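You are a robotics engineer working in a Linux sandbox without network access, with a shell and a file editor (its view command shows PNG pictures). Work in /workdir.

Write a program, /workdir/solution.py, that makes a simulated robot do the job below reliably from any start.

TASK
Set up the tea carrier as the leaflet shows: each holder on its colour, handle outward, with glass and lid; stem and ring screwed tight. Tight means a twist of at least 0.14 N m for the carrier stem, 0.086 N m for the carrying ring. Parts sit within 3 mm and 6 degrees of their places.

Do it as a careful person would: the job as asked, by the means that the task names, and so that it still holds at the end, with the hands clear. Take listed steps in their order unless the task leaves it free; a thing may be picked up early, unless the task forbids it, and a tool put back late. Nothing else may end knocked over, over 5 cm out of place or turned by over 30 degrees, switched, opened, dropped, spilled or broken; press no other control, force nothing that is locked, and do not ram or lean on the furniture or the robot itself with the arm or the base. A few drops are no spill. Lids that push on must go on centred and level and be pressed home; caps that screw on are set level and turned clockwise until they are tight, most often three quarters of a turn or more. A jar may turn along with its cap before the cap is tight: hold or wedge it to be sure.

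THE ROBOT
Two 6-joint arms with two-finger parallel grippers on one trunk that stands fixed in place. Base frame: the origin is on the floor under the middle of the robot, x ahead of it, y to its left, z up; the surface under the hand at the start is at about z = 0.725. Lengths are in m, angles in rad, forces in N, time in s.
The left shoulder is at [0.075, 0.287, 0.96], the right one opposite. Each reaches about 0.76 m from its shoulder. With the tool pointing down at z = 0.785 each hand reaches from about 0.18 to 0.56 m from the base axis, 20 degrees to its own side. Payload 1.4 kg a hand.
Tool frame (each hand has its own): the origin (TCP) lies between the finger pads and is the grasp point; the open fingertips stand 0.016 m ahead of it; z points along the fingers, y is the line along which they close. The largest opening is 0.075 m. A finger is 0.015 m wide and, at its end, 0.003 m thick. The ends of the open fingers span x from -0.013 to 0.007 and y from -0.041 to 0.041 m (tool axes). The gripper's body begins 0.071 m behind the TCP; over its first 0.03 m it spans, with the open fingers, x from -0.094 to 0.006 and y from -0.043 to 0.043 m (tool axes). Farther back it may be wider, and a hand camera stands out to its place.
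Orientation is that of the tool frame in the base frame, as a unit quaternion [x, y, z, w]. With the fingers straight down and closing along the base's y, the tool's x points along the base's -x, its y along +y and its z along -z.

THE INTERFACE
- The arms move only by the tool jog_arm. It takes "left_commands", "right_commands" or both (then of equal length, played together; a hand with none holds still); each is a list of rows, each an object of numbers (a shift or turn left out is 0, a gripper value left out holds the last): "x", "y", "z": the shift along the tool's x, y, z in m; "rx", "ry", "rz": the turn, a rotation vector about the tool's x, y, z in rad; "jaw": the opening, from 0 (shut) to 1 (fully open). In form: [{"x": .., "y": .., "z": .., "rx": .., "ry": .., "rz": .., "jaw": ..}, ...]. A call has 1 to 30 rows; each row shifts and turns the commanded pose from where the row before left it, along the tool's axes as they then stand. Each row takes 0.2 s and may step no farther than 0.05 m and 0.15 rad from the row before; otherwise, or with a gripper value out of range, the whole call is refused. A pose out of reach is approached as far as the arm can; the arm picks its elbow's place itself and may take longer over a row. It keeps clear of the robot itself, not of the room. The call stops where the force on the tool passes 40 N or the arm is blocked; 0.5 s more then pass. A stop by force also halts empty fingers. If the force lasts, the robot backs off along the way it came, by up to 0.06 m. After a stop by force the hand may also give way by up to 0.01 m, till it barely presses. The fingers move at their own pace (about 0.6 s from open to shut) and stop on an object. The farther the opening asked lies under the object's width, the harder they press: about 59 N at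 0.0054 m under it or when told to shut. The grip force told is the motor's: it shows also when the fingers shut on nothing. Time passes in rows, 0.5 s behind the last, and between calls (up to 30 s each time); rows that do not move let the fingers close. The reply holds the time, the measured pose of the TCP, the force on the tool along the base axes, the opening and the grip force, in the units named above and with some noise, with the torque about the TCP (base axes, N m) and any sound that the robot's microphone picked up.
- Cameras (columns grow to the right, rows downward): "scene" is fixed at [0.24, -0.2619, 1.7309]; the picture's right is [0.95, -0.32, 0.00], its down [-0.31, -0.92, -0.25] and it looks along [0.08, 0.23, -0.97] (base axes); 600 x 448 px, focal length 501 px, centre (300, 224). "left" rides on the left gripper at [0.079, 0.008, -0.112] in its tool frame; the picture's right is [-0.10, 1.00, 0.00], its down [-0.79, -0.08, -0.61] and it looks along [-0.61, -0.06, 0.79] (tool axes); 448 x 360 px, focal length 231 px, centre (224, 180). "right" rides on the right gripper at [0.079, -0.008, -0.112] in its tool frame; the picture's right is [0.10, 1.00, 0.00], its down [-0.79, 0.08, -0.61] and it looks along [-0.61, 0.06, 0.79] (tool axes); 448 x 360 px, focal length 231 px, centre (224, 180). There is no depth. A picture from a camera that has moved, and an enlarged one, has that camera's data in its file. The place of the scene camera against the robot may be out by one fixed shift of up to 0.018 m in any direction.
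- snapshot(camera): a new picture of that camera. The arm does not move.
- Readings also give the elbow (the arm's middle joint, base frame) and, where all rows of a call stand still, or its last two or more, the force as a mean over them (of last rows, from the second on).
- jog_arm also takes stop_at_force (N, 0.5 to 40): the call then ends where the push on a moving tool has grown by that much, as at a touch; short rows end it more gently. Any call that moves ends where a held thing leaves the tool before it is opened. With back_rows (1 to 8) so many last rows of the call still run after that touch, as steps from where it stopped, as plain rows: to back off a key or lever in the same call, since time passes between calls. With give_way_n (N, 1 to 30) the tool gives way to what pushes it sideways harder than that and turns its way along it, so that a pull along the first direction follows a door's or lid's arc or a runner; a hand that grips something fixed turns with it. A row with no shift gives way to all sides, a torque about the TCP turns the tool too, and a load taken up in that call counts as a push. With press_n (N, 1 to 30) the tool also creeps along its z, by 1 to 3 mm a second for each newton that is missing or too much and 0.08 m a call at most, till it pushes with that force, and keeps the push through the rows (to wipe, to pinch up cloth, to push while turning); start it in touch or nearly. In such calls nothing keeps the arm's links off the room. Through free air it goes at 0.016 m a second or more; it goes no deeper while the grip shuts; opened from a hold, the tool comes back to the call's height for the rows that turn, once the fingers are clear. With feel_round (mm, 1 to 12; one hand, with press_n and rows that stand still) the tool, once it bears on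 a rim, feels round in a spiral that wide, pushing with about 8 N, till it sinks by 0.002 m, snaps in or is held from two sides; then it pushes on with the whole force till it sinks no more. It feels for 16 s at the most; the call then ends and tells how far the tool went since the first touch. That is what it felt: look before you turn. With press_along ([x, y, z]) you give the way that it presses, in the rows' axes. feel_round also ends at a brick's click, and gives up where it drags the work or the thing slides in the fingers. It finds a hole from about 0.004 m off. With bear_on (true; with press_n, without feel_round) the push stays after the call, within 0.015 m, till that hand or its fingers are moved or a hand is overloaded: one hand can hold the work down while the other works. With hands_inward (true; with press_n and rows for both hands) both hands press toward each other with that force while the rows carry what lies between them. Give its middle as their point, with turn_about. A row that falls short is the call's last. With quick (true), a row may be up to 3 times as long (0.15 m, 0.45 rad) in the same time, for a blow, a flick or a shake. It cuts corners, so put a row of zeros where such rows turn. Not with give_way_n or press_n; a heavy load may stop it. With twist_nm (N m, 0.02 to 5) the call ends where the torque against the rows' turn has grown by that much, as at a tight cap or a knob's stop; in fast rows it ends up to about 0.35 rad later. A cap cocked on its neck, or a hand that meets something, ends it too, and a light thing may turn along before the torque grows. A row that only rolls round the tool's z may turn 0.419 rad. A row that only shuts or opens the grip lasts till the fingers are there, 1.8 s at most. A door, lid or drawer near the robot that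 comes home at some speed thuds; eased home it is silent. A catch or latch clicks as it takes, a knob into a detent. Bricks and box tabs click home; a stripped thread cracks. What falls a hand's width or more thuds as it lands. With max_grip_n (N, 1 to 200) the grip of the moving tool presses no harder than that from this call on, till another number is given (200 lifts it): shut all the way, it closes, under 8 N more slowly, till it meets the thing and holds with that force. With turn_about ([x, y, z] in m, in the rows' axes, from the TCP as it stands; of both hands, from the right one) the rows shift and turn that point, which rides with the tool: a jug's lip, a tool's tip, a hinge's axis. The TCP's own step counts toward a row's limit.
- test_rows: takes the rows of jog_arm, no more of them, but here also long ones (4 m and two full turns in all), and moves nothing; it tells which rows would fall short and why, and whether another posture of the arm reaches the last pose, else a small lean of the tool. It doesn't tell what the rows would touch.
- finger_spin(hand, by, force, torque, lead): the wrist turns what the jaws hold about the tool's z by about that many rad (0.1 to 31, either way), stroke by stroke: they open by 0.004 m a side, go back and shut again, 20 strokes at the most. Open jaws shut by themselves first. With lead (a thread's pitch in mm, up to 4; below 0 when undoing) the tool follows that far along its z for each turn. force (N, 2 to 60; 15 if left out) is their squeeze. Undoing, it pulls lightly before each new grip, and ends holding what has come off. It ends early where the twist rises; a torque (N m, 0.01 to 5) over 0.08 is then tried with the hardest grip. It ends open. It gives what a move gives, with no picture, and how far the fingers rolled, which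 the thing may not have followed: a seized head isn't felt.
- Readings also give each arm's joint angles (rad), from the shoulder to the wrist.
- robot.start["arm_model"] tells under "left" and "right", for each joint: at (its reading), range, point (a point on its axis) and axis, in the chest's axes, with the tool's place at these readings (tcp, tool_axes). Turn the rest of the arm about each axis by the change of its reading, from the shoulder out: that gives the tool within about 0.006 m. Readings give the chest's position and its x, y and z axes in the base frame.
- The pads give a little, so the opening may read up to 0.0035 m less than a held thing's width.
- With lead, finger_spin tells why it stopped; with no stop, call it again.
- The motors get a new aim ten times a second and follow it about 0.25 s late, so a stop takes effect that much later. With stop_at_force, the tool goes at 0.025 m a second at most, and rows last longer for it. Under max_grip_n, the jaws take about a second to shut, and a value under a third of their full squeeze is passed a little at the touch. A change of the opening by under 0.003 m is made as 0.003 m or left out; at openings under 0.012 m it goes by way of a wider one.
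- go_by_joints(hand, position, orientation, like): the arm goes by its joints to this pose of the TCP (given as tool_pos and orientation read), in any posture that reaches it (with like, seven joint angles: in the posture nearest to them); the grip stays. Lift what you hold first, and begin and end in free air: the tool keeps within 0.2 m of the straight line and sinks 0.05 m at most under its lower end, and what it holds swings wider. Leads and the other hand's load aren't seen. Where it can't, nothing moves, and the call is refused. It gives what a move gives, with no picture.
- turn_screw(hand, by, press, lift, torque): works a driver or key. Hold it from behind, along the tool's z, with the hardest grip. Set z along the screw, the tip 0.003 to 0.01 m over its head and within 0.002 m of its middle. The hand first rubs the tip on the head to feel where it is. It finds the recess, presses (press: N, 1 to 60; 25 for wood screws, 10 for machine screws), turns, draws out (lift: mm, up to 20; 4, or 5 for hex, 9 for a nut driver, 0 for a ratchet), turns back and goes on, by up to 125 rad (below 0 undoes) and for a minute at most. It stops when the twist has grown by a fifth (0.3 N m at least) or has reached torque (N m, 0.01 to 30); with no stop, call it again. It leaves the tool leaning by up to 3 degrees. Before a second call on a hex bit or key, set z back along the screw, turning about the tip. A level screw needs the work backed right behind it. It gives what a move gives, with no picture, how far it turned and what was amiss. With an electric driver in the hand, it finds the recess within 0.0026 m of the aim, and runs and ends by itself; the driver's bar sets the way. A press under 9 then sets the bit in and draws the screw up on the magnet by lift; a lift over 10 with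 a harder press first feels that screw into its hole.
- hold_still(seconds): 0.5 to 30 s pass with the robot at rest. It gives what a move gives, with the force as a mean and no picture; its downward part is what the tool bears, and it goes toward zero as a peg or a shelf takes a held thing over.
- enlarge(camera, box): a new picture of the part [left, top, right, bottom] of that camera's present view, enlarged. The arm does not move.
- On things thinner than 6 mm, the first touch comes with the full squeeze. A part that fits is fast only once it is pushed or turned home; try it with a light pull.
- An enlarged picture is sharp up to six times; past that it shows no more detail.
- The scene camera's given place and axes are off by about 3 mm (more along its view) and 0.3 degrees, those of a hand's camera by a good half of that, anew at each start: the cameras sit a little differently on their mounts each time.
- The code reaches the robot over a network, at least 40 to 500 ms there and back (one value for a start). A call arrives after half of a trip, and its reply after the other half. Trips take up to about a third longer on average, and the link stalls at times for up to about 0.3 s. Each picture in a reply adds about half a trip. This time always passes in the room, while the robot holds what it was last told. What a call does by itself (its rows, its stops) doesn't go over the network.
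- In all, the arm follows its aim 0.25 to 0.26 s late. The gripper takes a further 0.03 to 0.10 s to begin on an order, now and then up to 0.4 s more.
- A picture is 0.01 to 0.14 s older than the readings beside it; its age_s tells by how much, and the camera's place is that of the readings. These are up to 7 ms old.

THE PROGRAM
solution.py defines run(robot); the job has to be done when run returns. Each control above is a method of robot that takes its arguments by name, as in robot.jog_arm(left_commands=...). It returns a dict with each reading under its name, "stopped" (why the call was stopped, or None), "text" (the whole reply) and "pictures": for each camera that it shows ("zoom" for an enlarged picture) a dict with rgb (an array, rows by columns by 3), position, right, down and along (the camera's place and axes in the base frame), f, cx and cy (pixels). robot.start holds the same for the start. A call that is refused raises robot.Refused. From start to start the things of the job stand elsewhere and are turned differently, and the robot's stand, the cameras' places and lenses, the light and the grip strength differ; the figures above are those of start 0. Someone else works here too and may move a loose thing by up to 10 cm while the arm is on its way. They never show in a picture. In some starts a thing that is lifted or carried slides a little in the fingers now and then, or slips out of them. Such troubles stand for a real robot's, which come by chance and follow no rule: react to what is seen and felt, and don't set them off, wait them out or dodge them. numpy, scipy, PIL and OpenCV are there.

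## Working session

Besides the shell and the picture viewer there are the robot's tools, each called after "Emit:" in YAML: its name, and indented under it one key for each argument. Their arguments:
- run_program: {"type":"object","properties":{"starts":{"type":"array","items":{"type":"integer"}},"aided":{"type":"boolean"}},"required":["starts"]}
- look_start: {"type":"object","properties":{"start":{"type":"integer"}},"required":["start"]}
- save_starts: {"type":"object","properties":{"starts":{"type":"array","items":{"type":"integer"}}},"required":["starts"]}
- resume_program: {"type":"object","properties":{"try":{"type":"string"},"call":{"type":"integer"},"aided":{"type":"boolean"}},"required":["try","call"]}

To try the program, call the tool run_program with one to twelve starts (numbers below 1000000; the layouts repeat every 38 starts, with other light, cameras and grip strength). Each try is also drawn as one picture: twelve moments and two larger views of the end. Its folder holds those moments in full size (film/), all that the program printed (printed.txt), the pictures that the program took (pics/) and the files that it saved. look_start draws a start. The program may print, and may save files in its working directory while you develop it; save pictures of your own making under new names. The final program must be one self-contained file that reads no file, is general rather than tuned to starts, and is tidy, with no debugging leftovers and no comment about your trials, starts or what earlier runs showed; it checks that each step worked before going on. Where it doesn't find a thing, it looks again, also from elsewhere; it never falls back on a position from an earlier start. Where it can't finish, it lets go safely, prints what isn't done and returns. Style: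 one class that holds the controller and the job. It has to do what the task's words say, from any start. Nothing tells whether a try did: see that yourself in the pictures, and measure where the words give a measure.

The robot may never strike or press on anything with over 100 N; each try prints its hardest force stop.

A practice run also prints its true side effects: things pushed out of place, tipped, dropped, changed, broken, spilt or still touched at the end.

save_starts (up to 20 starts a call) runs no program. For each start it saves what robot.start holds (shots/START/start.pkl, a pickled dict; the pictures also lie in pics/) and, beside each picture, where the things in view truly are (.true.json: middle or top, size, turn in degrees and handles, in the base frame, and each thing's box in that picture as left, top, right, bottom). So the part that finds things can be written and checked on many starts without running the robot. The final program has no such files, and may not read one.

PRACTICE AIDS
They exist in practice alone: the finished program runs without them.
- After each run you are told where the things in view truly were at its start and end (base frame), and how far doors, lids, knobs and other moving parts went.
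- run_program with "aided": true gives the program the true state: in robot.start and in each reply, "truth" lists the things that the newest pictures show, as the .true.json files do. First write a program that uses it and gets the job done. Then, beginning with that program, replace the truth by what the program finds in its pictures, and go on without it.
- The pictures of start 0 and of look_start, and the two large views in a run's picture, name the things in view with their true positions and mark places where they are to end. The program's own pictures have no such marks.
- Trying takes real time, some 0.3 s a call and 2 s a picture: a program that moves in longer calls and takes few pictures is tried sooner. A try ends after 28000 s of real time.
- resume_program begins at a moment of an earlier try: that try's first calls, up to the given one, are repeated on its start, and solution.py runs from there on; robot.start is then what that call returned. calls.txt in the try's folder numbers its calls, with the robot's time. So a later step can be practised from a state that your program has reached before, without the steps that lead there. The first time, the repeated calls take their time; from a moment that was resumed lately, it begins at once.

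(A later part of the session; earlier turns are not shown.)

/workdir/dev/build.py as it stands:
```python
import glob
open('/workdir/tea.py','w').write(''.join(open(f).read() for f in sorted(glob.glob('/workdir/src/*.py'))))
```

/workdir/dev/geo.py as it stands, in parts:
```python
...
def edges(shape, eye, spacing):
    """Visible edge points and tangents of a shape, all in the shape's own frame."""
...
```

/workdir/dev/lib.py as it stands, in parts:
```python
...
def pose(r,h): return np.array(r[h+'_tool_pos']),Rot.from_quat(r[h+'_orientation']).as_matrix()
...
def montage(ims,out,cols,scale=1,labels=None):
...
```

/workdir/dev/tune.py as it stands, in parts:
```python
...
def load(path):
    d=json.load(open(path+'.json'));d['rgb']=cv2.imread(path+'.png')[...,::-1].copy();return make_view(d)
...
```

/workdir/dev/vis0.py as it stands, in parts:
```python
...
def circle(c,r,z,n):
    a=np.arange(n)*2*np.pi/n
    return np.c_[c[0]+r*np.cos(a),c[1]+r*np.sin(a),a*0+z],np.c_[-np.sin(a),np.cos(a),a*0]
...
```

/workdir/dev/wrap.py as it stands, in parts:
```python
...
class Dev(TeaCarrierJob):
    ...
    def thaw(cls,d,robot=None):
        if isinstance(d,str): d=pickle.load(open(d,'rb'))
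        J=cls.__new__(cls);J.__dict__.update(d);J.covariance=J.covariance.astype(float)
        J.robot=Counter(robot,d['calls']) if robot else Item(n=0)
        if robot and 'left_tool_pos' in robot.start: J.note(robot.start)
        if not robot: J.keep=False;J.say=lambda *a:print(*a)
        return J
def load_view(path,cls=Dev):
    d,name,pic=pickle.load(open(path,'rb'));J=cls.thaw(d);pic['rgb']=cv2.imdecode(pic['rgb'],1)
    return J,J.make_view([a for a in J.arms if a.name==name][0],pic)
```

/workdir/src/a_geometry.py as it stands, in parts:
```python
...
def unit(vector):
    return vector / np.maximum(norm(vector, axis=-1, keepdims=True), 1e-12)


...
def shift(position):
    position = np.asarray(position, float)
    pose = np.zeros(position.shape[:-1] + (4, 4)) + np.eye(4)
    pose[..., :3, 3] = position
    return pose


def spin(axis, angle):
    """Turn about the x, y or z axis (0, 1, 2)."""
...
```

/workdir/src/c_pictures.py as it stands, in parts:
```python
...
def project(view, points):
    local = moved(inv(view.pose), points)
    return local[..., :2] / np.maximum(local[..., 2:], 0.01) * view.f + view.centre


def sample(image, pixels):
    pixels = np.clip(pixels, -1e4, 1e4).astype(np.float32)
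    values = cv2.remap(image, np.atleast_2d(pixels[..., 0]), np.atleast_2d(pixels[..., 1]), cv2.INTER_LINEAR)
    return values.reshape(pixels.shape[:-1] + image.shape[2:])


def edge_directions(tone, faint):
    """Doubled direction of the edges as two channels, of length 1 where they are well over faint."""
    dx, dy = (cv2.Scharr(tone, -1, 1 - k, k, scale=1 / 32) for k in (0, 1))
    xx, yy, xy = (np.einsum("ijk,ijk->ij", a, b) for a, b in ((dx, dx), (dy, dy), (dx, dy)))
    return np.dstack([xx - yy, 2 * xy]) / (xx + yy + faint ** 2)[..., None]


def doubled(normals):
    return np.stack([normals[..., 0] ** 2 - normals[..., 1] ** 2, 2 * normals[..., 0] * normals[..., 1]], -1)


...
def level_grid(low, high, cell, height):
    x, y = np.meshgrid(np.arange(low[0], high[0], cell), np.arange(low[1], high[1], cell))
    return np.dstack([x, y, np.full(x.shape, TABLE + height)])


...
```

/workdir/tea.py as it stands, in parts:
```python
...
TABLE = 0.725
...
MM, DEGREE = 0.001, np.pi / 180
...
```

View /workdir/dev/m.png

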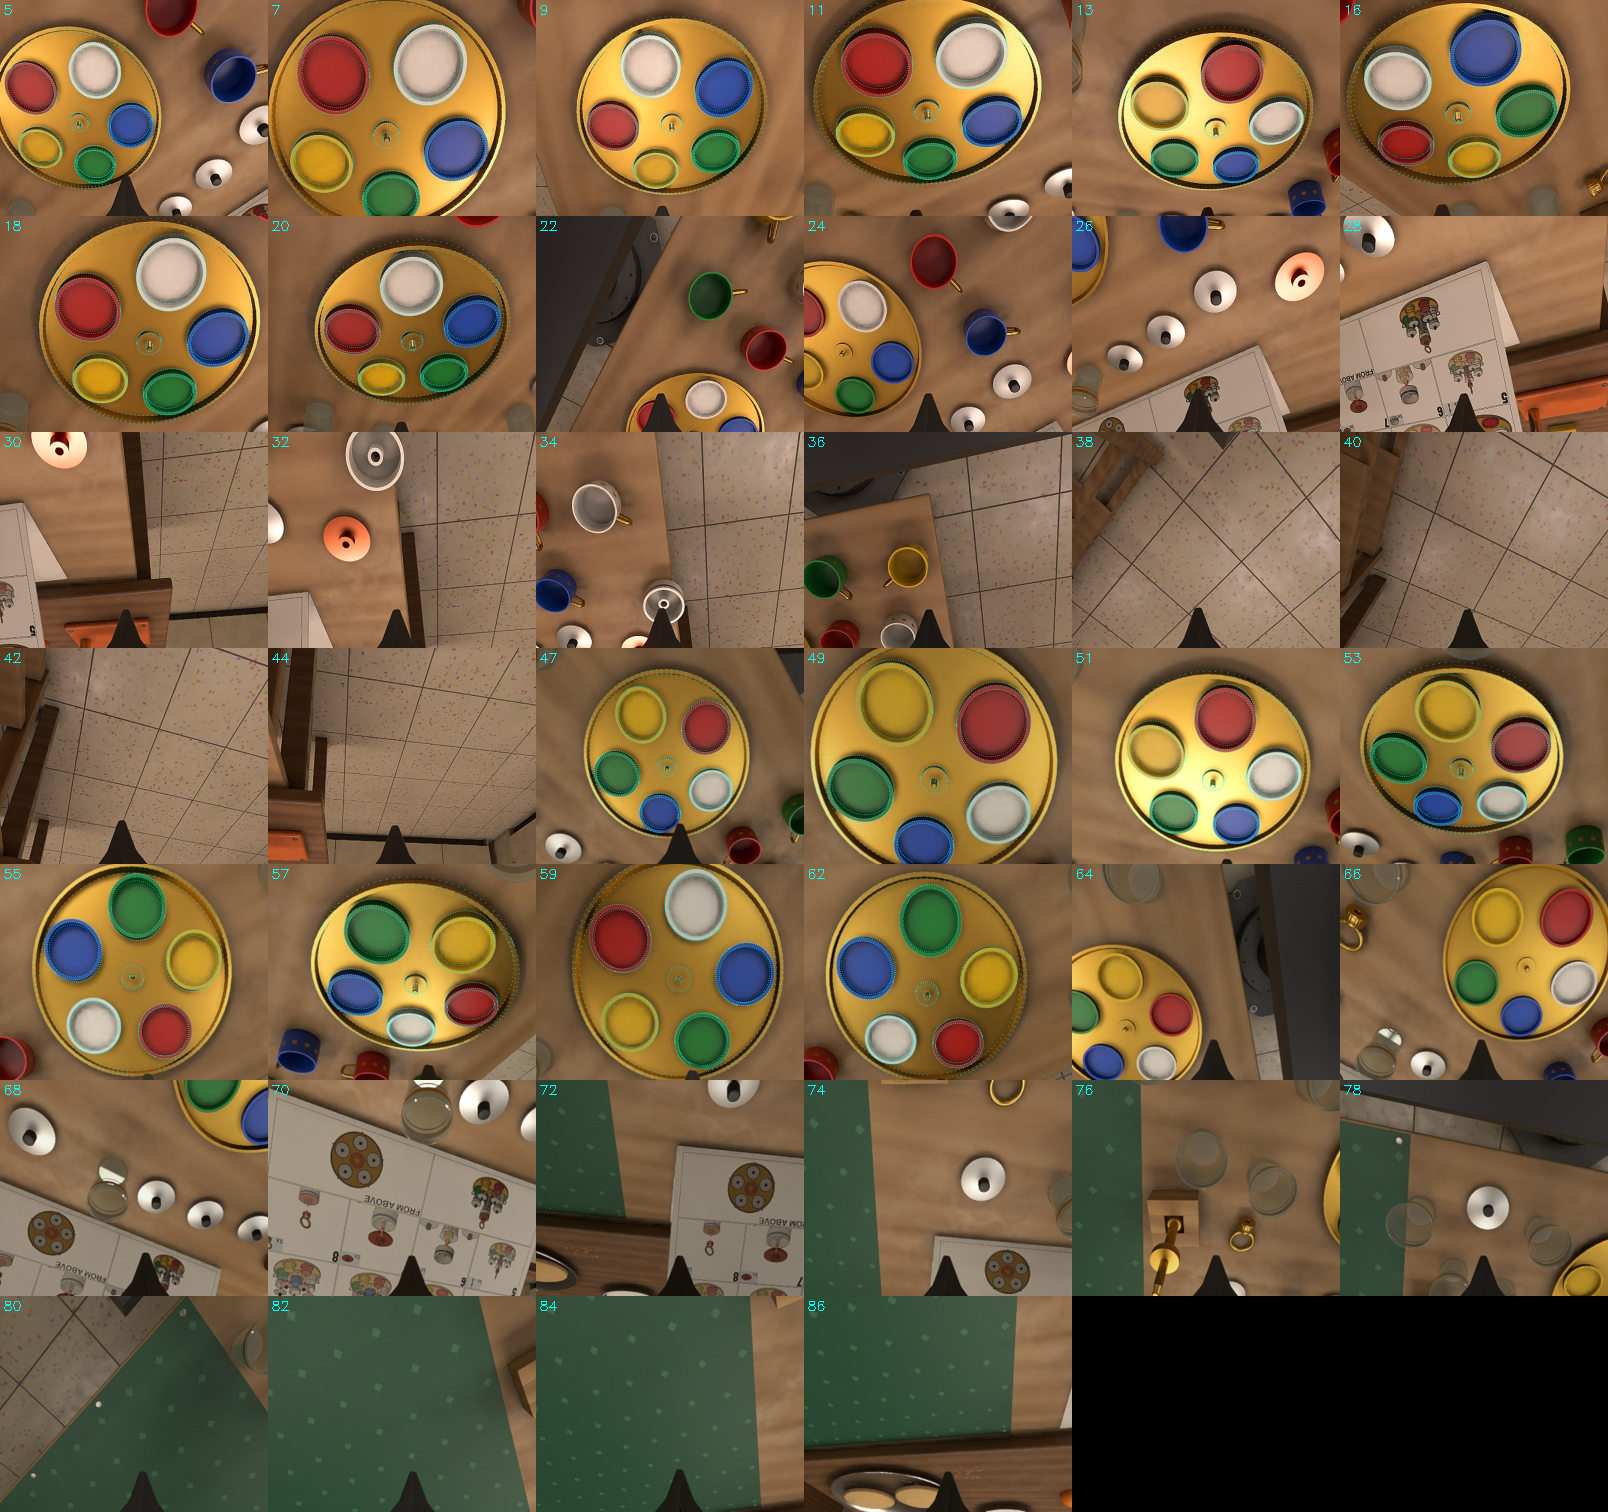

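Emit:
run_program:
  starts: [1,2,7,9,11,12,13,14,19]

```text
start 1: the program ran to its end; ended at 111 s after 84 calls; force stops 0; side effects: none; picture: runs/011_start1/film.png
truly, at the start (base frame, m): tea carrier middle [0.465, -0.007, 0.734], turned -89.0 degrees; red glass holder middle [0.457, 0.178, 0.743], turned 35.0 degrees; small tea glass middle [0.346, -0.164, 0.764], turned -55.0 degrees; tea lid middle [0.653, 0.181, 0.738], turned -84.0 degrees; yellow glass holder middle [0.358, 0.282, 0.743], turned 105.0 degrees; small tea glass middle [0.449, -0.185, 0.764], turned 80.0 degrees; tea lid middle [0.631, 0.082, 0.738], turned 19.0 degrees; green glass holder middle [0.356, 0.153, 0.743], turned 39.0 degrees; small tea glass middle [0.528, -0.163, 0.764], turned -104.0 degrees; tea lid middle [0.63, 0.005, 0.738], turned -90.0 degrees; blue glass holder middle [0.548, 0.177, 0.743], turned 56.0 degrees; small tea glass middle [0.342, -0.3, 0.764], turned 25.0 degrees; tea lid middle [0.656, -0.079, 0.738], turned 142.0 degrees; white glass holder middle [0.454, 0.27, 0.743], turned 59.0 degrees; small tea glass middle [0.46, -0.279, 0.764], turned -82.0 degrees; tea lid middle [0.679, -0.184, 0.738], turned -15.0 degrees
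truly, at the end (base frame, m): tea carrier middle [0.465, -0.007, 0.734], turned -89.0 degrees; red glass holder middle [0.457, 0.178, 0.743], turned 35.0 degrees; small tea glass middle [0.346, -0.164, 0.764], turned -55.0 degrees; tea lid middle [0.653, 0.181, 0.738], turned -84.0 degrees; yellow glass holder middle [0.358, 0.282, 0.743], turned 105.0 degrees; small tea glass middle [0.449, -0.185, 0.764], turned 80.0 degrees; tea lid middle [0.631, 0.082, 0.738], turned 19.0 degrees; green glass holder middle [0.356, 0.153, 0.743], turned 39.0 degrees; small tea glass middle [0.528, -0.163, 0.764], turned -104.0 degrees; tea lid middle [0.63, 0.005, 0.738], turned -90.0 degrees; blue glass holder middle [0.548, 0.177, 0.743], turned 56.0 degrees; small tea glass middle [0.342, -0.3, 0.764], turned 25.0 degrees; tea lid middle [0.656, -0.079, 0.738], turned 142.0 degrees; white glass holder middle [0.454, 0.27, 0.743], turned 59.0 degrees; small tea glass middle [0.46, -0.279, 0.764], turned -82.0 degrees; tea lid middle [0.679, -0.184, 0.738], turned -15.0 degrees
89.75215601921082 84 [457.8  -5.9 725. ] [  -0.1   -0.  -179. ]

start 2: the program ran to its end; ended at 141 s after 91 calls; force stops 0; side effects: none; picture: runs/011_start2/film.png
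truly, at the start (base frame, m): tea carrier middle [0.4, -0.145, 0.734], turned -90.0 degrees; red glass holder middle [0.435, 0.021, 0.743], turned 39.0 degrees; small tea glass middle [0.318, -0.366, 0.764], turned -179.0 degrees; tea lid middle [0.616, 0.013, 0.738], turned -172.0 degrees; yellow glass holder middle [0.308, 0.125, 0.743], turned 167.0 degrees; small tea glass middle [0.39, -0.327, 0.764], turned -6.0 degrees; tea lid middle [0.562, -0.066, 0.738], turned -87.0 degrees; green glass holder middle [0.326, 0.02, 0.743], turned 46.0 degrees; small tea glass middle [0.543, -0.295, 0.764], turned -71.0 degrees; tea lid middle [0.588, -0.14, 0.738], turned -85.0 degrees; blue glass holder middle [0.538, 0.028, 0.743], turned 89.0 degrees; small tea glass middle [0.296, -0.436, 0.764], turned -85.0 degrees; tea lid middle [0.558, -0.215, 0.738], turned 91.0 degrees; white glass holder middle [0.466, 0.122, 0.743], turned 152.0 degrees; small tea glass middle [0.719, -0.413, 0.764], turned 11.0 degrees; tea lid middle [0.597, -0.376, 0.738], turned -90.0 degrees
truly, at the end (base frame, m): tea carrier middle [0.4, -0.145, 0.734], turned -90.0 degrees; red glass holder middle [0.435, 0.021, 0.743], turned 39.0 degrees; small tea glass middle [0.318, -0.366, 0.764], turned -179.0 degrees; tea lid middle [0.616, 0.013, 0.738], turned -172.0 degrees; yellow glass holder middle [0.308, 0.125, 0.743], turned 167.0 degrees; small tea glass middle [0.39, -0.327, 0.764], turned -6.0 degrees; tea lid middle [0.562, -0.066, 0.738], turned -87.0 degrees; green glass holder middle [0.326, 0.02, 0.743], turned 46.0 degrees; small tea glass middle [0.543, -0.295, 0.764], turned -71.0 degrees; tea lid middle [0.588, -0.14, 0.738], turned -85.0 degrees; blue glass holder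 middle [0.538, 0.028, 0.743], turned 89.0 degrees; small tea glass middle [0.296, -0.436, 0.764], turned -85.0 degrees; tea lid middle [0.558, -0.215, 0.738], turned 91.0 degrees; white glass holder middle [0.466, 0.122, 0.743], turned 152.0 degrees; small tea glass middle [0.719, -0.413, 0.764], turned 11.0 degrees; tea lid middle [0.597, -0.376, 0.738], turned -90.0 degrees
109.51831007003784 91 [ 387.1 -141.1  725. ] [  -0.     0.  -178.9]

start 7: the program ran to its end; ended at 159 s after 85 calls; force stops 0; side effects: none; picture: runs/011_start7/film.png
truly, at the start (base frame, m): tea carrier middle [0.316, -0.083, 0.734], turned -91.0 degrees; red glass holder middle [0.357, 0.078, 0.743], turned 35.0 degrees; small tea glass middle [0.251, -0.262, 0.764], turned 133.0 degrees; tea lid middle [0.53, 0.075, 0.738], turned -90.0 degrees; yellow glass holder middle [0.243, 0.187, 0.743], turned 15.0 degrees; small tea glass middle [0.347, -0.241, 0.764], turned -87.0 degrees; tea lid middle [0.507, -0.012, 0.738], turned -7.0 degrees; green glass holder middle [0.261, 0.089, 0.743], turned 51.0 degrees; small tea glass middle [0.445, -0.246, 0.764], turned 5.0 degrees; tea lid middle [0.536, -0.103, 0.738], turned -109.0 degrees; blue glass holder middle [0.445, 0.08, 0.743], turned 53.0 degrees; small tea glass middle [0.273, -0.356, 0.764], turned -162.0 degrees; tea lid middle [0.552, -0.213, 0.738], turned -111.0 degrees; white glass holder middle [0.37, 0.182, 0.743], turned 120.0 degrees; small tea glass middle [0.351, -0.387, 0.764], turned -84.0 degrees; tea lid middle [0.531, -0.394, 0.738], turned 56.0 degrees
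truly, at the end (base frame, m): tea carrier middle [0.316, -0.083, 0.734], turned -91.0 degrees; red glass holder middle [0.357, 0.078, 0.743], turned 35.0 degrees; tea lid middle [0.53, 0.075, 0.738], turned -90.0 degrees; yellow glass holder middle [0.243, 0.187, 0.743], turned 15.0 degrees; small tea glass middle [0.347, -0.241, 0.764], turned -87.0 degrees; tea lid middle [0.507, -0.012, 0.738], turned -7.0 degrees; green glass holder middle [0.261, 0.089, 0.743], turned 51.0 degrees; small tea glass middle [0.445, -0.246, 0.764], turned 5.0 degrees; tea lid middle [0.536, -0.103, 0.738], turned -109.0 degrees; blue glass holder middle [0.445, 0.08, 0.743], turned 53.0 degrees; small tea glass middle [0.273, -0.356, 0.764], turned -162.0 degrees; tea lid middle [0.552, -0.213, 0.738], turned -111.0 degrees; white glass holder middle [0.37, 0.182, 0.743], turned 120.0 degrees; small tea glass middle [0.351, -0.387, 0.764], turned -84.0 degrees; tea lid middle [0.531, -0.394, 0.738], turned 56.0 degrees; carrier sugar bowl middle [0.468, 0.166, 0.74], turned 176.0 degrees
116.31736087799072 85 [312.9 -82.8 725. ] [  0.2  -0.  178.7]

start 9: the program ran to its end; ended at 158 s after 84 calls; force stops 0; side effects: none; picture: runs/011_start9/film.png
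truly, at the start (base frame, m): tea carrier middle [0.438, 0.044, 0.734], turned -89.0 degrees; red glass holder middle [0.457, 0.228, 0.743], turned 35.0 degrees; small tea glass middle [0.382, -0.126, 0.764], turned 176.0 degrees; tea lid middle [0.657, 0.242, 0.738], turned -107.0 degrees; yellow glass holder middle [0.34, 0.319, 0.743], turned 13.0 degrees; small tea glass middle [0.462, -0.127, 0.764], turned 94.0 degrees; tea lid middle [0.676, 0.132, 0.738], turned -95.0 degrees; green glass holder middle [0.349, 0.222, 0.743], turned 50.0 degrees; small tea glass middle [0.537, -0.128, 0.764], turned -83.0 degrees; tea lid middle [0.627, 0.044, 0.738], turned -120.0 degrees; blue glass holder middle [0.545, 0.225, 0.743], turned 53.0 degrees; small tea glass middle [0.297, -0.174, 0.764], turned 133.0 degrees; tea lid middle [0.748, -0.226, 0.738], turned 160.0 degrees; white glass holder middle [0.44, 0.336, 0.743], turned -53.0 degrees; small tea glass middle [0.394, -0.228, 0.764], turned 63.0 degrees; tea lid middle [0.642, -0.089, 0.738], turned 25.0 degrees
truly, at the end (base frame, m): tea carrier middle [0.438, 0.044, 0.734], turned -89.0 degrees; red glass holder middle [0.457, 0.228, 0.743], turned 35.0 degrees; small tea glass middle [0.382, -0.126, 0.764], turned 176.0 degrees; tea lid middle [0.657, 0.242, 0.738], turned -107.0 degrees; yellow glass holder middle [0.34, 0.319, 0.743], turned 13.0 degrees; small tea glass middle [0.462, -0.127, 0.764], turned 94.0 degrees; tea lid middle [0.676, 0.132, 0.738], turned -95.0 degrees; green glass holder middle [0.349, 0.222, 0.743], turned 50.0 degrees; small tea glass middle [0.537, -0.128, 0.764], turned -83.0 degrees; tea lid middle [0.627, 0.044, 0.738], turned -120.0 degrees; blue glass holder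 middle [0.545, 0.225, 0.743], turned 53.0 degrees; small tea glass middle [0.297, -0.174, 0.764], turned 133.0 degrees; tea lid middle [0.748, -0.226, 0.738], turned 160.0 degrees; white glass holder middle [0.44, 0.336, 0.743], turned -53.0 degrees; small tea glass middle [0.394, -0.228, 0.764], turned 63.0 degrees; tea lid middle [0.642, -0.089, 0.738], turned 25.0 degrees
113.70113253593445 84 [443.6  41.1 725. ] [  -0.1    0.  -178.9]

start 11: the program ran to its end; ended at 123 s after 84 calls; force stops 0; side effects: none; picture: runs/011_start11/film.png
truly, at the start (base frame, m): tea carrier middle [0.436, 0.001, 0.734], turned -92.0 degrees; red glass holder middle [0.457, 0.178, 0.743], turned 35.0 degrees; small tea glass middle [0.653, -0.162, 0.764], turned -11.0 degrees; tea lid middle [0.637, 0.163, 0.738], turned -91.0 degrees; yellow glass holder middle [0.353, 0.308, 0.743], turned 121.0 degrees; small tea glass middle [0.398, -0.171, 0.764], turned -79.0 degrees; tea lid middle [0.609, 0.085, 0.738], turned -103.0 degrees; green glass holder middle [0.356, 0.17, 0.743], turned 48.0 degrees; small tea glass middle [0.532, -0.17, 0.764], turned -175.0 degrees; tea lid middle [0.634, -0.001, 0.738], turned -67.0 degrees; blue glass holder middle [0.545, 0.18, 0.743], turned 53.0 degrees; small tea glass middle [0.355, -0.266, 0.764], turned 169.0 degrees; tea lid middle [0.598, -0.082, 0.738], turned -91.0 degrees; white glass holder middle [0.454, 0.27, 0.743], turned 59.0 degrees; small tea glass middle [0.448, -0.256, 0.764], turned -101.0 degrees; tea lid middle [0.752, -0.267, 0.738], turned 146.0 degrees
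truly, at the end (base frame, m): tea carrier middle [0.436, 0.001, 0.734], turned -92.0 degrees; red glass holder middle [0.457, 0.178, 0.743], turned 35.0 degrees; small tea glass middle [0.653, -0.162, 0.764], turned -11.0 degrees; tea lid middle [0.637, 0.163, 0.738], turned -91.0 degrees; yellow glass holder middle [0.353, 0.308, 0.743], turned 121.0 degrees; small tea glass middle [0.398, -0.171, 0.764], turned -79.0 degrees; tea lid middle [0.609, 0.085, 0.738], turned -103.0 degrees; green glass holder middle [0.356, 0.17, 0.743], turned 48.0 degrees; small tea glass middle [0.532, -0.17, 0.764], turned -175.0 degrees; tea lid middle [0.634, -0.001, 0.738], turned -67.0 degrees; blue glass holder middle [0.545, 0.18, 0.743], turned 53.0 degrees; small tea glass middle [0.355, -0.266, 0.764], turned 169.0 degrees; tea lid middle [0.598, -0.082, 0.738], turned -91.0 degrees; white glass holder middle [0.454, 0.27, 0.743], turned 59.0 degrees; small tea glass middle [0.448, -0.256, 0.764], turned -101.0 degrees; tea lid middle [0.752, -0.267, 0.738], turned 146.0 degrees
95.36490750312805 84 [435.  -9. 725.] [  0.1   0.  175.9]

start 12: the program ran to its end; ended at 162 s after 86 calls; force stops 0; side effects: none; picture: runs/011_start12/film.png
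truly, at the start (base frame, m): tea carrier middle [0.289, 0.017, 0.734], turned -90.0 degrees; red glass holder middle [0.307, 0.183, 0.743], turned 40.0 degrees; small tea glass middle [0.2, -0.16, 0.764], turned -88.0 degrees; tea lid middle [0.497, 0.184, 0.738], turned -102.0 degrees; yellow glass holder middle [0.199, 0.288, 0.743], turned 66.0 degrees; small tea glass middle [0.285, -0.135, 0.764], turned -174.0 degrees; tea lid middle [0.461, 0.089, 0.738], turned -80.0 degrees; small tea glass middle [0.359, -0.146, 0.764], turned -95.0 degrees; tea lid middle [0.445, 0.008, 0.738], turned 90.0 degrees; blue glass holder middle [0.396, 0.179, 0.743], turned 69.0 degrees; small tea glass middle [0.198, -0.252, 0.764], turned 153.0 degrees; tea lid middle [0.481, -0.083, 0.738], turned 27.0 degrees; white glass holder middle [0.379, 0.276, 0.743], turned 93.0 degrees; small tea glass middle [0.288, -0.225, 0.764], turned -89.0 degrees; tea lid middle [0.438, -0.184, 0.738], turned -84.0 degrees; carrier sugar bowl middle [0.638, 0.268, 0.74], turned -135.0 degrees
truly, at the end (base frame, m): tea carrier middle [0.289, 0.017, 0.734], turned -90.0 degrees; red glass holder middle [0.307, 0.183, 0.743], turned 40.0 degrees; small tea glass middle [0.2, -0.16, 0.764], turned -88.0 degrees; tea lid middle [0.497, 0.184, 0.738], turned -102.0 degrees; yellow glass holder middle [0.199, 0.288, 0.743], turned 66.0 degrees; small tea glass middle [0.285, -0.135, 0.764], turned -174.0 degrees; tea lid middle [0.461, 0.089, 0.738], turned -80.0 degrees; green glass holder middle [0.206, 0.189, 0.743], turned 41.0 degrees; small tea glass middle [0.359, -0.146, 0.764], turned -95.0 degrees; tea lid middle [0.445, 0.008, 0.738], turned 90.0 degrees; blue glass holder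 middle [0.396, 0.179, 0.743], turned 69.0 degrees; small tea glass middle [0.198, -0.252, 0.764], turned 153.0 degrees; tea lid middle [0.481, -0.083, 0.738], turned 27.0 degrees; white glass holder middle [0.379, 0.276, 0.743], turned 93.0 degrees; small tea glass middle [0.288, -0.225, 0.764], turned -89.0 degrees; tea lid middle [0.438, -0.184, 0.738], turned -84.0 degrees
118.02006983757019 86 [293.3  17.3 725. ] [  -0.1    0.  -179.7]

start 13: the program ran to its end; ended at 131 s after 85 calls; force stops 0; side effects: none; picture: runs/011_start13/film.png
truly, at the start (base frame, m): tea carrier middle [0.382, -0.046, 0.734], turned -87.0 degrees; red glass holder middle [0.416, 0.119, 0.743], turned -143.0 degrees; small tea glass middle [0.298, -0.224, 0.764], turned -5.0 degrees; tea lid middle [0.552, 0.122, 0.738], turned -68.0 degrees; yellow glass holder middle [0.299, 0.222, 0.743], turned 42.0 degrees; small tea glass middle [0.309, -0.339, 0.764], turned 34.0 degrees; tea lid middle [0.607, 0.04, 0.738], turned -86.0 degrees; green glass holder middle [0.315, 0.125, 0.743], turned 54.0 degrees; small tea glass middle [0.399, -0.238, 0.764], turned -63.0 degrees; tea lid middle [0.731, 0.238, 0.738], turned -108.0 degrees; blue glass holder middle [0.6, -0.048, 0.743], turned -173.0 degrees; small tea glass middle [0.746, -0.292, 0.764], turned 22.0 degrees; tea lid middle [0.555, -0.125, 0.738], turned -83.0 degrees; white glass holder middle [0.404, 0.22, 0.743], turned 59.0 degrees; small tea glass middle [0.389, -0.336, 0.764], turned 91.0 degrees; tea lid middle [0.532, -0.215, 0.738], turned -96.0 degrees
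truly, at the end (base frame, m): tea carrier middle [0.382, -0.046, 0.734], turned -87.0 degrees; red glass holder middle [0.416, 0.119, 0.743], turned -143.0 degrees; small tea glass middle [0.298, -0.224, 0.764], turned -5.0 degrees; tea lid middle [0.552, 0.122, 0.738], turned -68.0 degrees; yellow glass holder middle [0.299, 0.222, 0.743], turned 42.0 degrees; small tea glass middle [0.309, -0.339, 0.764], turned 34.0 degrees; tea lid middle [0.607, 0.04, 0.738], turned -86.0 degrees; green glass holder middle [0.315, 0.125, 0.743], turned 54.0 degrees; small tea glass middle [0.399, -0.238, 0.764], turned -63.0 degrees; tea lid middle [0.731, 0.238, 0.738], turned -108.0 degrees; blue glass holder middle [0.6, -0.048, 0.743], turned -173.0 degrees; small tea glass middle [0.746, -0.292, 0.764], turned 22.0 degrees; tea lid middle [0.555, -0.125, 0.738], turned -83.0 degrees; white glass holder middle [0.404, 0.22, 0.743], turned 59.0 degrees; tea lid middle [0.532, -0.215, 0.738], turned -96.0 degrees; carrier sugar bowl middle [0.486, 0.235, 0.74], turned -89.0 degrees
101.37094116210938 85 [369.  -46.4 725. ] [  -0.1    0.  -177.3]

start 14: the program ran to its end; ended at 129 s after 84 calls; force stops 0; side effects: none; picture: runs/011_start14/film.png
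truly, at the start (base frame, m): tea carrier middle [0.374, -0.109, 0.734], turned -94.0 degrees; red glass holder middle [0.407, 0.078, 0.743], turned 35.0 degrees; small tea glass middle [0.31, -0.274, 0.764], turned -75.0 degrees; tea lid middle [0.595, 0.076, 0.738], turned -86.0 degrees; yellow glass holder middle [0.314, 0.17, 0.743], turned 8.0 degrees; small tea glass middle [0.41, -0.355, 0.764], turned -116.0 degrees; tea lid middle [0.592, -0.006, 0.738], turned -88.0 degrees; green glass holder middle [0.305, 0.063, 0.743], turned -36.0 degrees; small tea glass middle [0.494, -0.267, 0.764], turned -99.0 degrees; tea lid middle [0.569, -0.111, 0.738], turned -89.0 degrees; blue glass holder middle [0.496, 0.066, 0.743], turned 57.0 degrees; small tea glass middle [0.298, -0.363, 0.764], turned 163.0 degrees; tea lid middle [0.563, -0.191, 0.738], turned -89.0 degrees; white glass holder middle [0.404, 0.17, 0.743], turned 59.0 degrees; small tea glass middle [0.686, -0.387, 0.764], turned -59.0 degrees; tea lid middle [0.595, -0.279, 0.738], turned -90.0 degrees
truly, at the end (base frame, m): tea carrier middle [0.374, -0.109, 0.734], turned -94.0 degrees; red glass holder middle [0.407, 0.078, 0.743], turned 35.0 degrees; small tea glass middle [0.31, -0.274, 0.764], turned -75.0 degrees; tea lid middle [0.595, 0.076, 0.738], turned -86.0 degrees; yellow glass holder middle [0.314, 0.17, 0.743], turned 8.0 degrees; small tea glass middle [0.41, -0.355, 0.764], turned -116.0 degrees; tea lid middle [0.592, -0.006, 0.738], turned -88.0 degrees; green glass holder middle [0.305, 0.063, 0.743], turned -36.0 degrees; small tea glass middle [0.494, -0.267, 0.764], turned -99.0 degrees; blue glass holder middle [0.496, 0.066, 0.743], turned 57.0 degrees; small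 tea glass middle [0.298, -0.363, 0.764], turned 163.0 degrees; tea lid middle [0.563, -0.191, 0.738], turned -89.0 degrees; white glass holder middle [0.404, 0.17, 0.743], turned 59.0 degrees; small tea glass middle [0.686, -0.387, 0.764], turned -59.0 degrees; tea lid middle [0.595, -0.279, 0.738], turned -90.0 degrees; carrier sugar bowl middle [0.496, 0.165, 0.74], turned -89.0 degrees
100.12886214256287 84 [ 365.9 -112.2  725. ] [  0.   -0.  175.6]

start 19: the program ran to its end; ended at 122 s after 84 calls; force stops 0; side effects: none; picture: runs/011_start19/film.png
truly, at the start (base frame, m): tea carrier middle [0.469, -0.002, 0.734], turned -96.0 degrees; red glass holder middle [0.437, 0.178, 0.743], turned 98.0 degrees; small tea glass middle [0.346, -0.196, 0.764], turned -8.0 degrees; tea lid middle [0.791, 0.256, 0.738], turned 100.0 degrees; yellow glass holder middle [0.351, 0.268, 0.743], turned 8.0 degrees; small tea glass middle [0.429, -0.193, 0.764], turned -90.0 degrees; tea lid middle [0.654, 0.115, 0.738], turned -56.0 degrees; green glass holder middle [0.347, 0.157, 0.743], turned -2.0 degrees; small tea glass middle [0.526, -0.163, 0.764], turned -78.0 degrees; tea lid middle [0.672, 0.027, 0.738], turned -105.0 degrees; blue glass holder middle [0.547, 0.174, 0.743], turned -3.0 degrees; small tea glass middle [0.362, -0.304, 0.764], turned -36.0 degrees; tea lid middle [0.644, -0.077, 0.738], turned -92.0 degrees; white glass holder middle [0.45, 0.286, 0.743], turned -146.0 degrees; small tea glass middle [0.467, -0.289, 0.764], turned -125.0 degrees; tea lid middle [0.669, -0.276, 0.738], turned -87.0 degrees
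truly, at the end (base frame, m): tea carrier middle [0.469, -0.002, 0.734], turned -96.0 degrees; red glass holder middle [0.437, 0.178, 0.743], turned 98.0 degrees; small tea glass middle [0.346, -0.196, 0.764], turned -8.0 degrees; tea lid middle [0.791, 0.256, 0.738], turned 100.0 degrees; yellow glass holder middle [0.351, 0.268, 0.743], turned 8.0 degrees; small tea glass middle [0.429, -0.193, 0.764], turned -90.0 degrees; tea lid middle [0.654, 0.115, 0.738], turned -56.0 degrees; green glass holder middle [0.347, 0.157, 0.743], turned -2.0 degrees; small tea glass middle [0.526, -0.163, 0.764], turned -78.0 degrees; tea lid middle [0.672, 0.027, 0.738], turned -105.0 degrees; blue glass holder middle [0.547, 0.174, 0.743], turned -3.0 degrees; small tea glass middle [0.362, -0.304, 0.764], turned -36.0 degrees; tea lid middle [0.644, -0.077, 0.738], turned -92.0 degrees; white glass holder middle [0.45, 0.286, 0.743], turned -146.0 degrees; small tea glass middle [0.467, -0.289, 0.764], turned -125.0 degrees; tea lid middle [0.669, -0.276, 0.738], turned -87.0 degrees
96.24150323867798 84 [468.4   0.8 725. ] [  0.1  -0.  174. ]
```

```bash
cd /workdir; ls runs; du -sh runs
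```

```text
002_start1
003_start2
004_start2
005_start9
006_start10
007_start9
008_start10
009_start10
010_start0
011_start1
011_start11
011_start12
011_start13
011_start14
011_start19
011_start2
011_start7
011_start9
419M	runs
```

```bash
cd /workdir; cat > dev/sv.py <<'E'
import sys,glob,json
sys.path.insert(0,'/workdir/dev')
from wrap import *
from lib import montage
RUNS={int(r.split('start')[1]):r for r in glob.glob('/workdir/runs/01[01]_*')}
def survey(s):
    J=Dev.thaw(RUNS[s]+'/cp_survey.pkl');T=J.pose(J.tray);V=[]
    for c in J.survey_calls:
        K,v=load_view(RUNS[s]+'/views/%04d.pkl'%c);v.pose=T@inv(K.pose(K.tray))@v.pose;V.append(v)
    return J,V
def truth(s,J):
    T={}
    for c in ('scene','left','right'):
        for t in json.load(open(f'/workdir/shots/{s}/pics/000_{c}.true.json'))['things']: T[(t['name'],tuple(t['centre']))]=t
    tr=[t for t in T.values() if t['name']=='tea carrier'][0]
    G=J.pose(J.tray)@inv(shift(tr['centre'][:2]+[TABLE])@spin(2,np.radians(tr['yaw']-90)));out=[]
    for t in T.values():
        k=t['name'].split()[-1]
        if k=='carrier': continue
        out.append((k,t['name'].split()[0],G@shift(t['centre'][:2]+[TABLE])@spin(2,np.radians(t['yaw']))@shift((-.0087*(k=='holder'),0,0))))
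    return out
def mosaic(V,h,cell=.0015):
    g=level_grid((.1,-.6),(.9,.5),cell,h);S=0;W=1e-6
    for v in V:
        px=project(v,g);w=sample(v.free,px)[...,None].astype(np.float32);S=S+w*sample(v.tone,px);W=W+w
    return ((S/W)**2*255).clip(0,255),W[...,0]
if __name__=='__main__':
    ims=[]
    for s in sorted(RUNS):
        J,V=survey(s)
        print(s,[ (J.state[a.parent.slot]*[1e3,1e3,1e3,57,57,57]).round(1) for a in J.arms],[np.degrees(J.state[a.slot][:6]).round(1) for a in J.arms])
        ims.append(mosaic(V,0.005)[0][::-1])
    montage(ims,'/workdir/dev/m.png',5,.7,sorted(RUNS))
E
python dev/sv.py
```

```text
0 [array([ 1.1, -0.9, -4. ,  0.4, -0.4,  0. ]), array([-0.9,  0.4, -0.4, -0.3, -0.1,  0. ])] [array([ 0.4, -0.2, -0.1,  3.1,  0.4, -1.1]), array([ 0.1,  0.1, -0.5,  1.7,  0.4,  0.3])]
1 [array([ 0.8, -0.8,  1. ,  0.3, -0.3, -0. ]), array([-0.5,  0.4,  1.4, -0.3, -0.2,  0. ])] [array([-0.3,  0.3, -0.1,  2.2,  0.8, -3.5]), array([ 1. ,  0. ,  0.3,  0.9, -2. , -0.7])]
2 [array([ 1.6,  1.9, -0.6, -0. ,  0.1, -0. ]), array([-1.4, -2.4, -2.4, -0.3, -0.1,  0. ])] [array([-0.4, -2.5,  1.4,  1.8,  0.6, -2.3]), array([ 1.8, -0.4,  0.1,  2.1, -2.9, -5.2])]
7 [array([-0.2,  1.5,  0.2,  0.4, -0.6,  0. ]), array([ 0.6, -1.4, -1.6, -0.6, -0.4, -0. ])] [array([ 0.6, -0.2,  0.6, -0.5, -3.2, -1.5]), array([-1.2, -0.1, -0.3,  1.4,  3.2,  0.6])]
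9 [array([-0.1, -0.1, -0. ,  0.2, -0.2,  0. ]), array([ 0.2,  0.3,  0.2, -0.3, -0.3, -0. ])] [array([ 0.6, -0.1, -0. , -1.2, -2.1,  0.8]), array([-0.4, -0.1,  0.3, -0.9, -0.4, -0.8])]
11 [array([-1.6,  3.7,  1.6,  0.2, -0.2, -0. ]), array([ 1.6, -3.3, -2.8, -0.2, -0.4, -0. ])] [array([-1.6,  0.1, -0.4, -1.8, -0.4,  0.1]), array([-0.6,  0.5,  0.5,  1.4,  0.4, -3.2])]
12 [array([-1.1,  0.5, -1.5,  0.2, -0.2, -0. ]), array([ 0.8, -0.3, -2. , -0.3, -0.4, -0. ])] [array([-1. , -0.4,  0. , -1.7,  2.1, -0.1]), array([-0.4, -0.1,  0.3, -0.9,  0.9,  0.3])]
13 [array([ 0.6,  1. ,  1.1,  0.2, -0.2, -0. ]), array([-0.2, -1.5, -0.9, -0.3, -0.3,  0. ])] [array([-0.2,  0.1,  0.1,  2.7, -0.3, -2.5]), array([ 0.5,  0. ,  0.3,  2.9, -1.7, -2.3])]
14 [array([-0.4,  1.2, -0.2,  0.1,  0. , -0. ]), array([ 0.6, -1.3,  0.2, -0.3, -0.3, -0. ])] [array([-0.7, -0. , -0.1,  0.7,  0.1, -0.6]), array([-0.2, -0. ,  0.2,  2.4, -1.5, -3.2])]
19 [array([ 0.1,  0.9, -0.6,  0.2, -0.2,  0. ]), array([-0. , -1. ,  0.5, -0.3, -0.3, -0. ])] [array([ 0.4, -0.4,  0.2,  0.4, -0.2,  0.4]), array([-0.8,  0.1,  0.1,  0.1,  2.8, -1.3])]
```

View /workdir/dev/m.png

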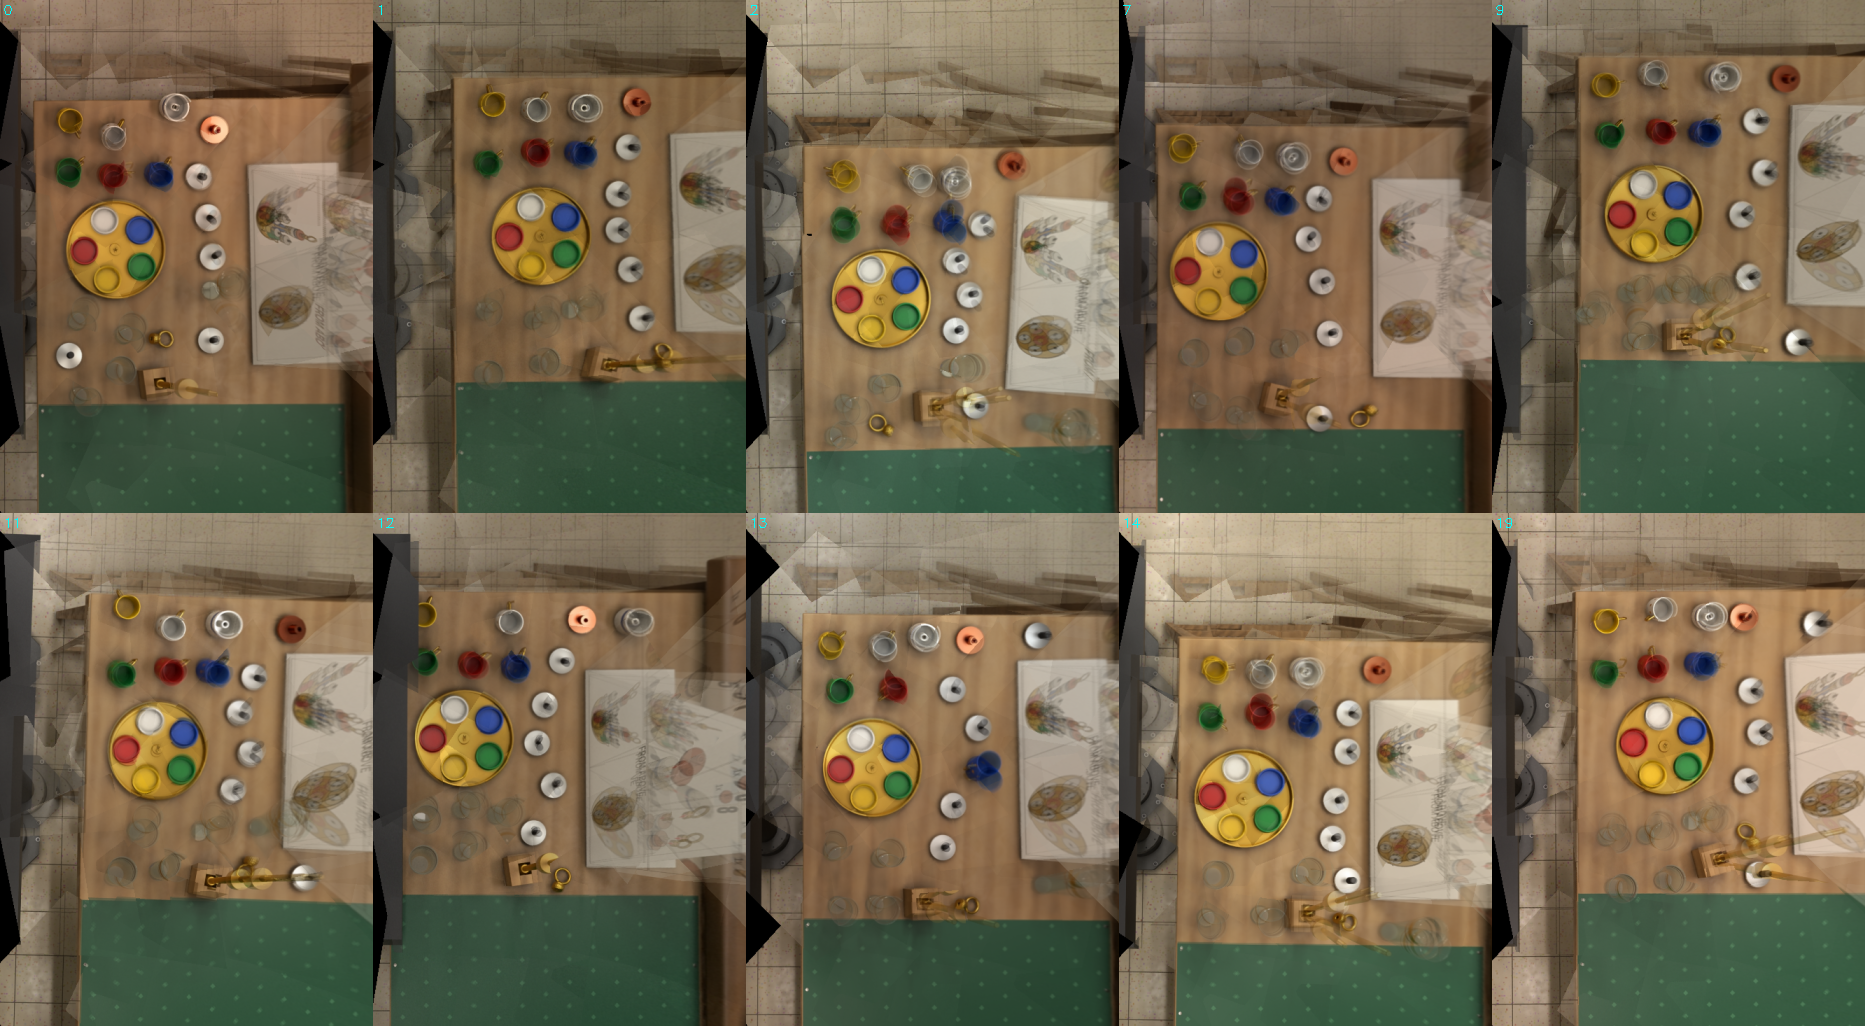

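```bash
cd /workdir; cat >> src/c_pictures.py <<'E'
def from_above(views, low, high, height):
    """Mean tone and edge directions of the views, laid on a level plane in cells of 1 mm."""
    size = np.ceil((np.array(high) - low) / MM).astype(int)
    total = np.zeros((size[1], size[0], 6), np.float32)
    coarse = level_grid(low, high, 0.01, height)
    for view in views:
        rows, columns = np.nonzero(sample(view.free, project(view, coarse)))
        if len(rows):
            first, last = np.maximum([columns.min() - 1, rows.min() - 1], 0) * 10, np.minimum(np.array([columns.max() + 1, rows.max() + 1]) * 10, size)
            plane = inv(view.pose) @ shift(np.r_[low + first * MM, TABLE + height])
            lens = np.array([[view.f, 0, view.centre[0]], [0, view.f, view.centre[1]], [0, 0, 1]])
            warp = lens @ (plane[:3, [0, 1, 3]] * [MM, MM, 1])
            tone, free = (cv2.warpPerspective(image, warp, (last - first).tolist(), flags=cv2.INTER_LINEAR | cv2.WARP_INVERSE_MAP)
                          for image in (view.tone, view.free))
            layers = np.dstack([tone, edge_directions(tone, 0.008), np.ones_like(free)])
            total[first[1]:last[1], first[0]:last[0]] += layers * free[..., None]
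    return total[..., :3] / (total[..., 5:] + 1e-6), total[..., 3:5] / np.maximum(total[..., 5:], 1)


def circle_score(edges, radius):
    """How well the edges round each cell follow a circle of that radius (in cells)."""
    offsets = np.dstack(np.meshgrid(*[np.arange(-int(radius) - 2, int(radius) + 3)] * 2))
    band = np.maximum(1 - abs(norm(offsets, axis=2) - radius), 0)
    kernel = (doubled(unit(offsets)) * band[..., None] / band.sum()).astype(np.float32)
    return sum(cv2.filter2D(edges[..., k], -1, kernel[..., k]) for k in (0, 1))


def peaks(score, count, apart):
    """Columns and rows of the highest peaks."""
    score, found = score.copy(), []
    for _ in range(count):
        found.append(cv2.minMaxLoc(score)[3])
        cv2.circle(score, found[-1], apart, -9, -1)
    return found


E
python dev/build.py; cat > dev/det1.py <<'E'
from sv import *
import os
low,high=np.array([.1,-.6]),np.array([.86,.5])
M={'holder':[(24,36),(22.2,36)],'bowl':[(28,30),(24.9,30),(7.5,23),(4.4,23)],'lid':[(27,8),(27,8),(6.9,23)],'cover':[(28,8),(9.8,20),(4.3,20)],
'glass':[(25.3,78),(23.3,78),(24.2,66),(18.5,0)],'stem':[(14.4,120),(14.4,108)],'ring':[(18.9,8),(13.1,8)]}
N={'holder':5,'lid':5,'glass':5}
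for s in sorted(RUNS):
    J,V=survey(s);T=truth(s,J);t0=time.time()
    F={z:from_above(V,low,high,z*MM) for z in {z for m in M.values() for r,z in m}}
    print('start',s,round(time.time()-t0,1))
    for k,m in M.items():
        parts=[circle_score(F[z][1],r) for r,z in m];S=sum(parts)/len(m);o=[]
        for c in peaks(S,N.get(k,1)+3,30):
            p=low+np.array(c)*MM;d=[norm(t[2][:2,3]-p) for t in T];i=np.argmin(d)
            o.append('%.2f%s'%(S[c[::-1]],(T[i][0][0]+'%.0f'%(d[i]*1000)) if d[i]<.02 else '?'))
        print('  ',k,' '.join(o))
E
cd dev; python det1.py
```

```text
start 0 2.2
   holder 0.97h6 0.93h3 0.92h5 0.92h4 0.86h3 0.84? 0.82? 0.67?
   bowl 0.92? 0.59l6 0.48h19 0.43?
   lid 0.97l4 0.86l3 0.81? 0.69l2 0.68? 0.67? 0.67? 0.66?
   cover 0.68? 0.64? 0.56l3 0.50l3
   glass 0.71l18 0.68g0 0.64g4 0.62g2 0.60g3 0.58h20 0.53g2 0.49?
   stem 0.87h17 0.87? 0.85? 0.60?
   ring 0.69? 0.53? 0.52h7 0.50h3
start 1 2.2
   holder 0.97h3 0.95h4 0.94h3 0.93h3 0.93h2 0.67? 0.59g15 0.58?
   bowl 0.97? 0.48? 0.39h4 0.35h14
   lid 0.78l2 0.76l2 0.71l3 0.71l3 0.70l2 0.68? 0.66? 0.66?
   cover 0.82? 0.59? 0.42l5 0.42?
   glass 0.63g2 0.61g3 0.58g3 0.58? 0.57g3 0.53g3 0.51h13 0.46?
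   stem 0.83h20 0.71? 0.68h13 0.68?
   ring 0.52? 0.51h5 0.50? 0.47?
start 2 2.0
   holder 0.78h7 0.76h3 0.73h4 0.72h2 0.71? 0.68h2 0.62? 0.62?
   bowl 0.70? 0.40? 0.39? 0.38?
   lid 0.77l1 0.72l2 0.70l2 0.68l2 0.68? 0.68? 0.68? 0.66?
   cover 0.53l3 0.44? 0.43l3 0.41l4
   glass 0.67g1 0.62g1 0.62g1 0.62g2 0.46? 0.45g8 0.42? 0.39?
   stem 0.88? 0.68? 0.66? 0.66?
   ring 0.86? 0.54? 0.51? 0.45?
start 7 2.1
   holder 0.96h1 0.96h2 0.95h3 0.94h2 0.90h5 0.81? 0.66? 0.63?
   bowl 0.90? 0.44h15 0.40l15 0.38?
   lid 0.90l2 0.85l1 0.82l2 0.74l3 0.74l1 0.71? 0.69? 0.67?
   cover 0.72? 0.62? 0.50l1 0.50l2
   glass 0.68g2 0.66g3 0.65g1 0.63g2 0.63? 0.62g1 0.47? 0.45h13
   stem 0.89? 0.88? 0.77? 0.70?
   ring 0.82? 0.53? 0.50? 0.48h5
start 9 2.0
   holder 0.96h2 0.95h3 0.92h3 0.92h4 0.90h3 0.62? 0.59? 0.57?
   bowl 0.89? 0.42h3 0.40? 0.39?
   lid 0.70? 0.70l2 0.66? 0.64? 0.64? 0.64? 0.63l5 0.60?
   cover 0.74? 0.50? 0.46? 0.43?
   glass 0.62g5 0.61g3 0.61g3 0.59g3 0.49g4 0.49? 0.45h11 0.41h17
   stem 0.76? 0.75? 0.70? 0.61?
   ring 0.52? 0.50h4 0.49? 0.46?
start 11 2.2
   holder 0.98h5 0.95h4 0.94h3 0.83h3 0.78h3 0.68? 0.66g16 0.59?
   bowl 0.94? 0.47h7 0.39h14 0.38g11
   lid 0.74l4 0.69l3 0.66? 0.64? 0.64? 0.64? 0.63? 0.63l3
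   cover 0.73? 0.60? 0.42l3 0.41?
   glass 0.67g3 0.66g3 0.60? 0.58g5 0.56h14 0.53? 0.52? 0.52g1
   stem 0.85? 0.71? 0.62? 0.60?
   ring 0.57h5 0.50? 0.48h5 0.46?
start 12 2.2
   holder 0.96h2 0.96h4 0.95h2 0.81b3 0.79? 0.74? 0.72? 0.60h4
   bowl 0.95b5 0.58? 0.42? 0.41g5
   lid 0.86l3 0.85l2 0.85l2 0.84l2 0.79l2 0.69? 0.68? 0.68?
   cover 0.85? 0.60b6 0.51l2 0.49l4
   glass 0.74g4 0.69g3 0.64g5 0.63g3 0.61g4 0.54? 0.52h13 0.50?
   stem 0.83? 0.75? 0.69? 0.68?
   ring 0.84? 0.54? 0.52b11 0.47h7
start 13 2.2
   holder 0.96h3 0.96h2 0.95h4 0.94h1 0.94h2 0.74? 0.67? 0.64?
   bowl 0.89? 0.45? 0.42h5 0.38l15
   lid 0.84l2 0.80l2 0.76l2 0.74? 0.73l4 0.70? 0.68l2 0.67?
   cover 0.72? 0.70? 0.53l2 0.51l2
   glass 0.71g1 0.67g2 0.66g1 0.66g3 0.56h12 0.53? 0.50? 0.50g2
   stem 0.81? 0.74? 0.73? 0.70?
   ring 0.56? 0.54h2 0.53? 0.50h4
start 14 2.2
   holder 0.95h3 0.94h3 0.94h3 0.94h2 0.88h3 0.82? 0.72? 0.70?
   bowl 0.93? 0.52l18 0.45? 0.41g6
   lid 0.79l4 0.75l4 0.74l4 0.70l3 0.70l4 0.70? 0.67? 0.66?
   cover 0.73? 0.63? 0.52l5 0.46l3
   glass 0.73g2 0.69g3 0.66g3 0.63g2 0.51g5 0.47? 0.40h12 0.36?
   stem 0.83? 0.75? 0.67? 0.62?
   ring 0.53? 0.52? 0.46h4 0.45g4
start 19 2.1
   holder 0.97h2 0.96h3 0.96h3 0.95h3 0.91h3 0.71? 0.57? 0.56g10
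   bowl 0.86? 0.51? 0.50h14 0.39h15
   lid 0.71? 0.68? 0.67? 0.67l2 0.66? 0.66l1 0.65? 0.64?
   cover 0.61? 0.56? 0.45h14 0.43l3
   glass 0.72g1 0.68g1 0.67g3 0.62g1 0.61g2 0.59h12 0.55? 0.50?
   stem 0.84h18 0.68? 0.61? 0.57?
   ring 0.69? 0.57h2 0.50? 0.49?
```

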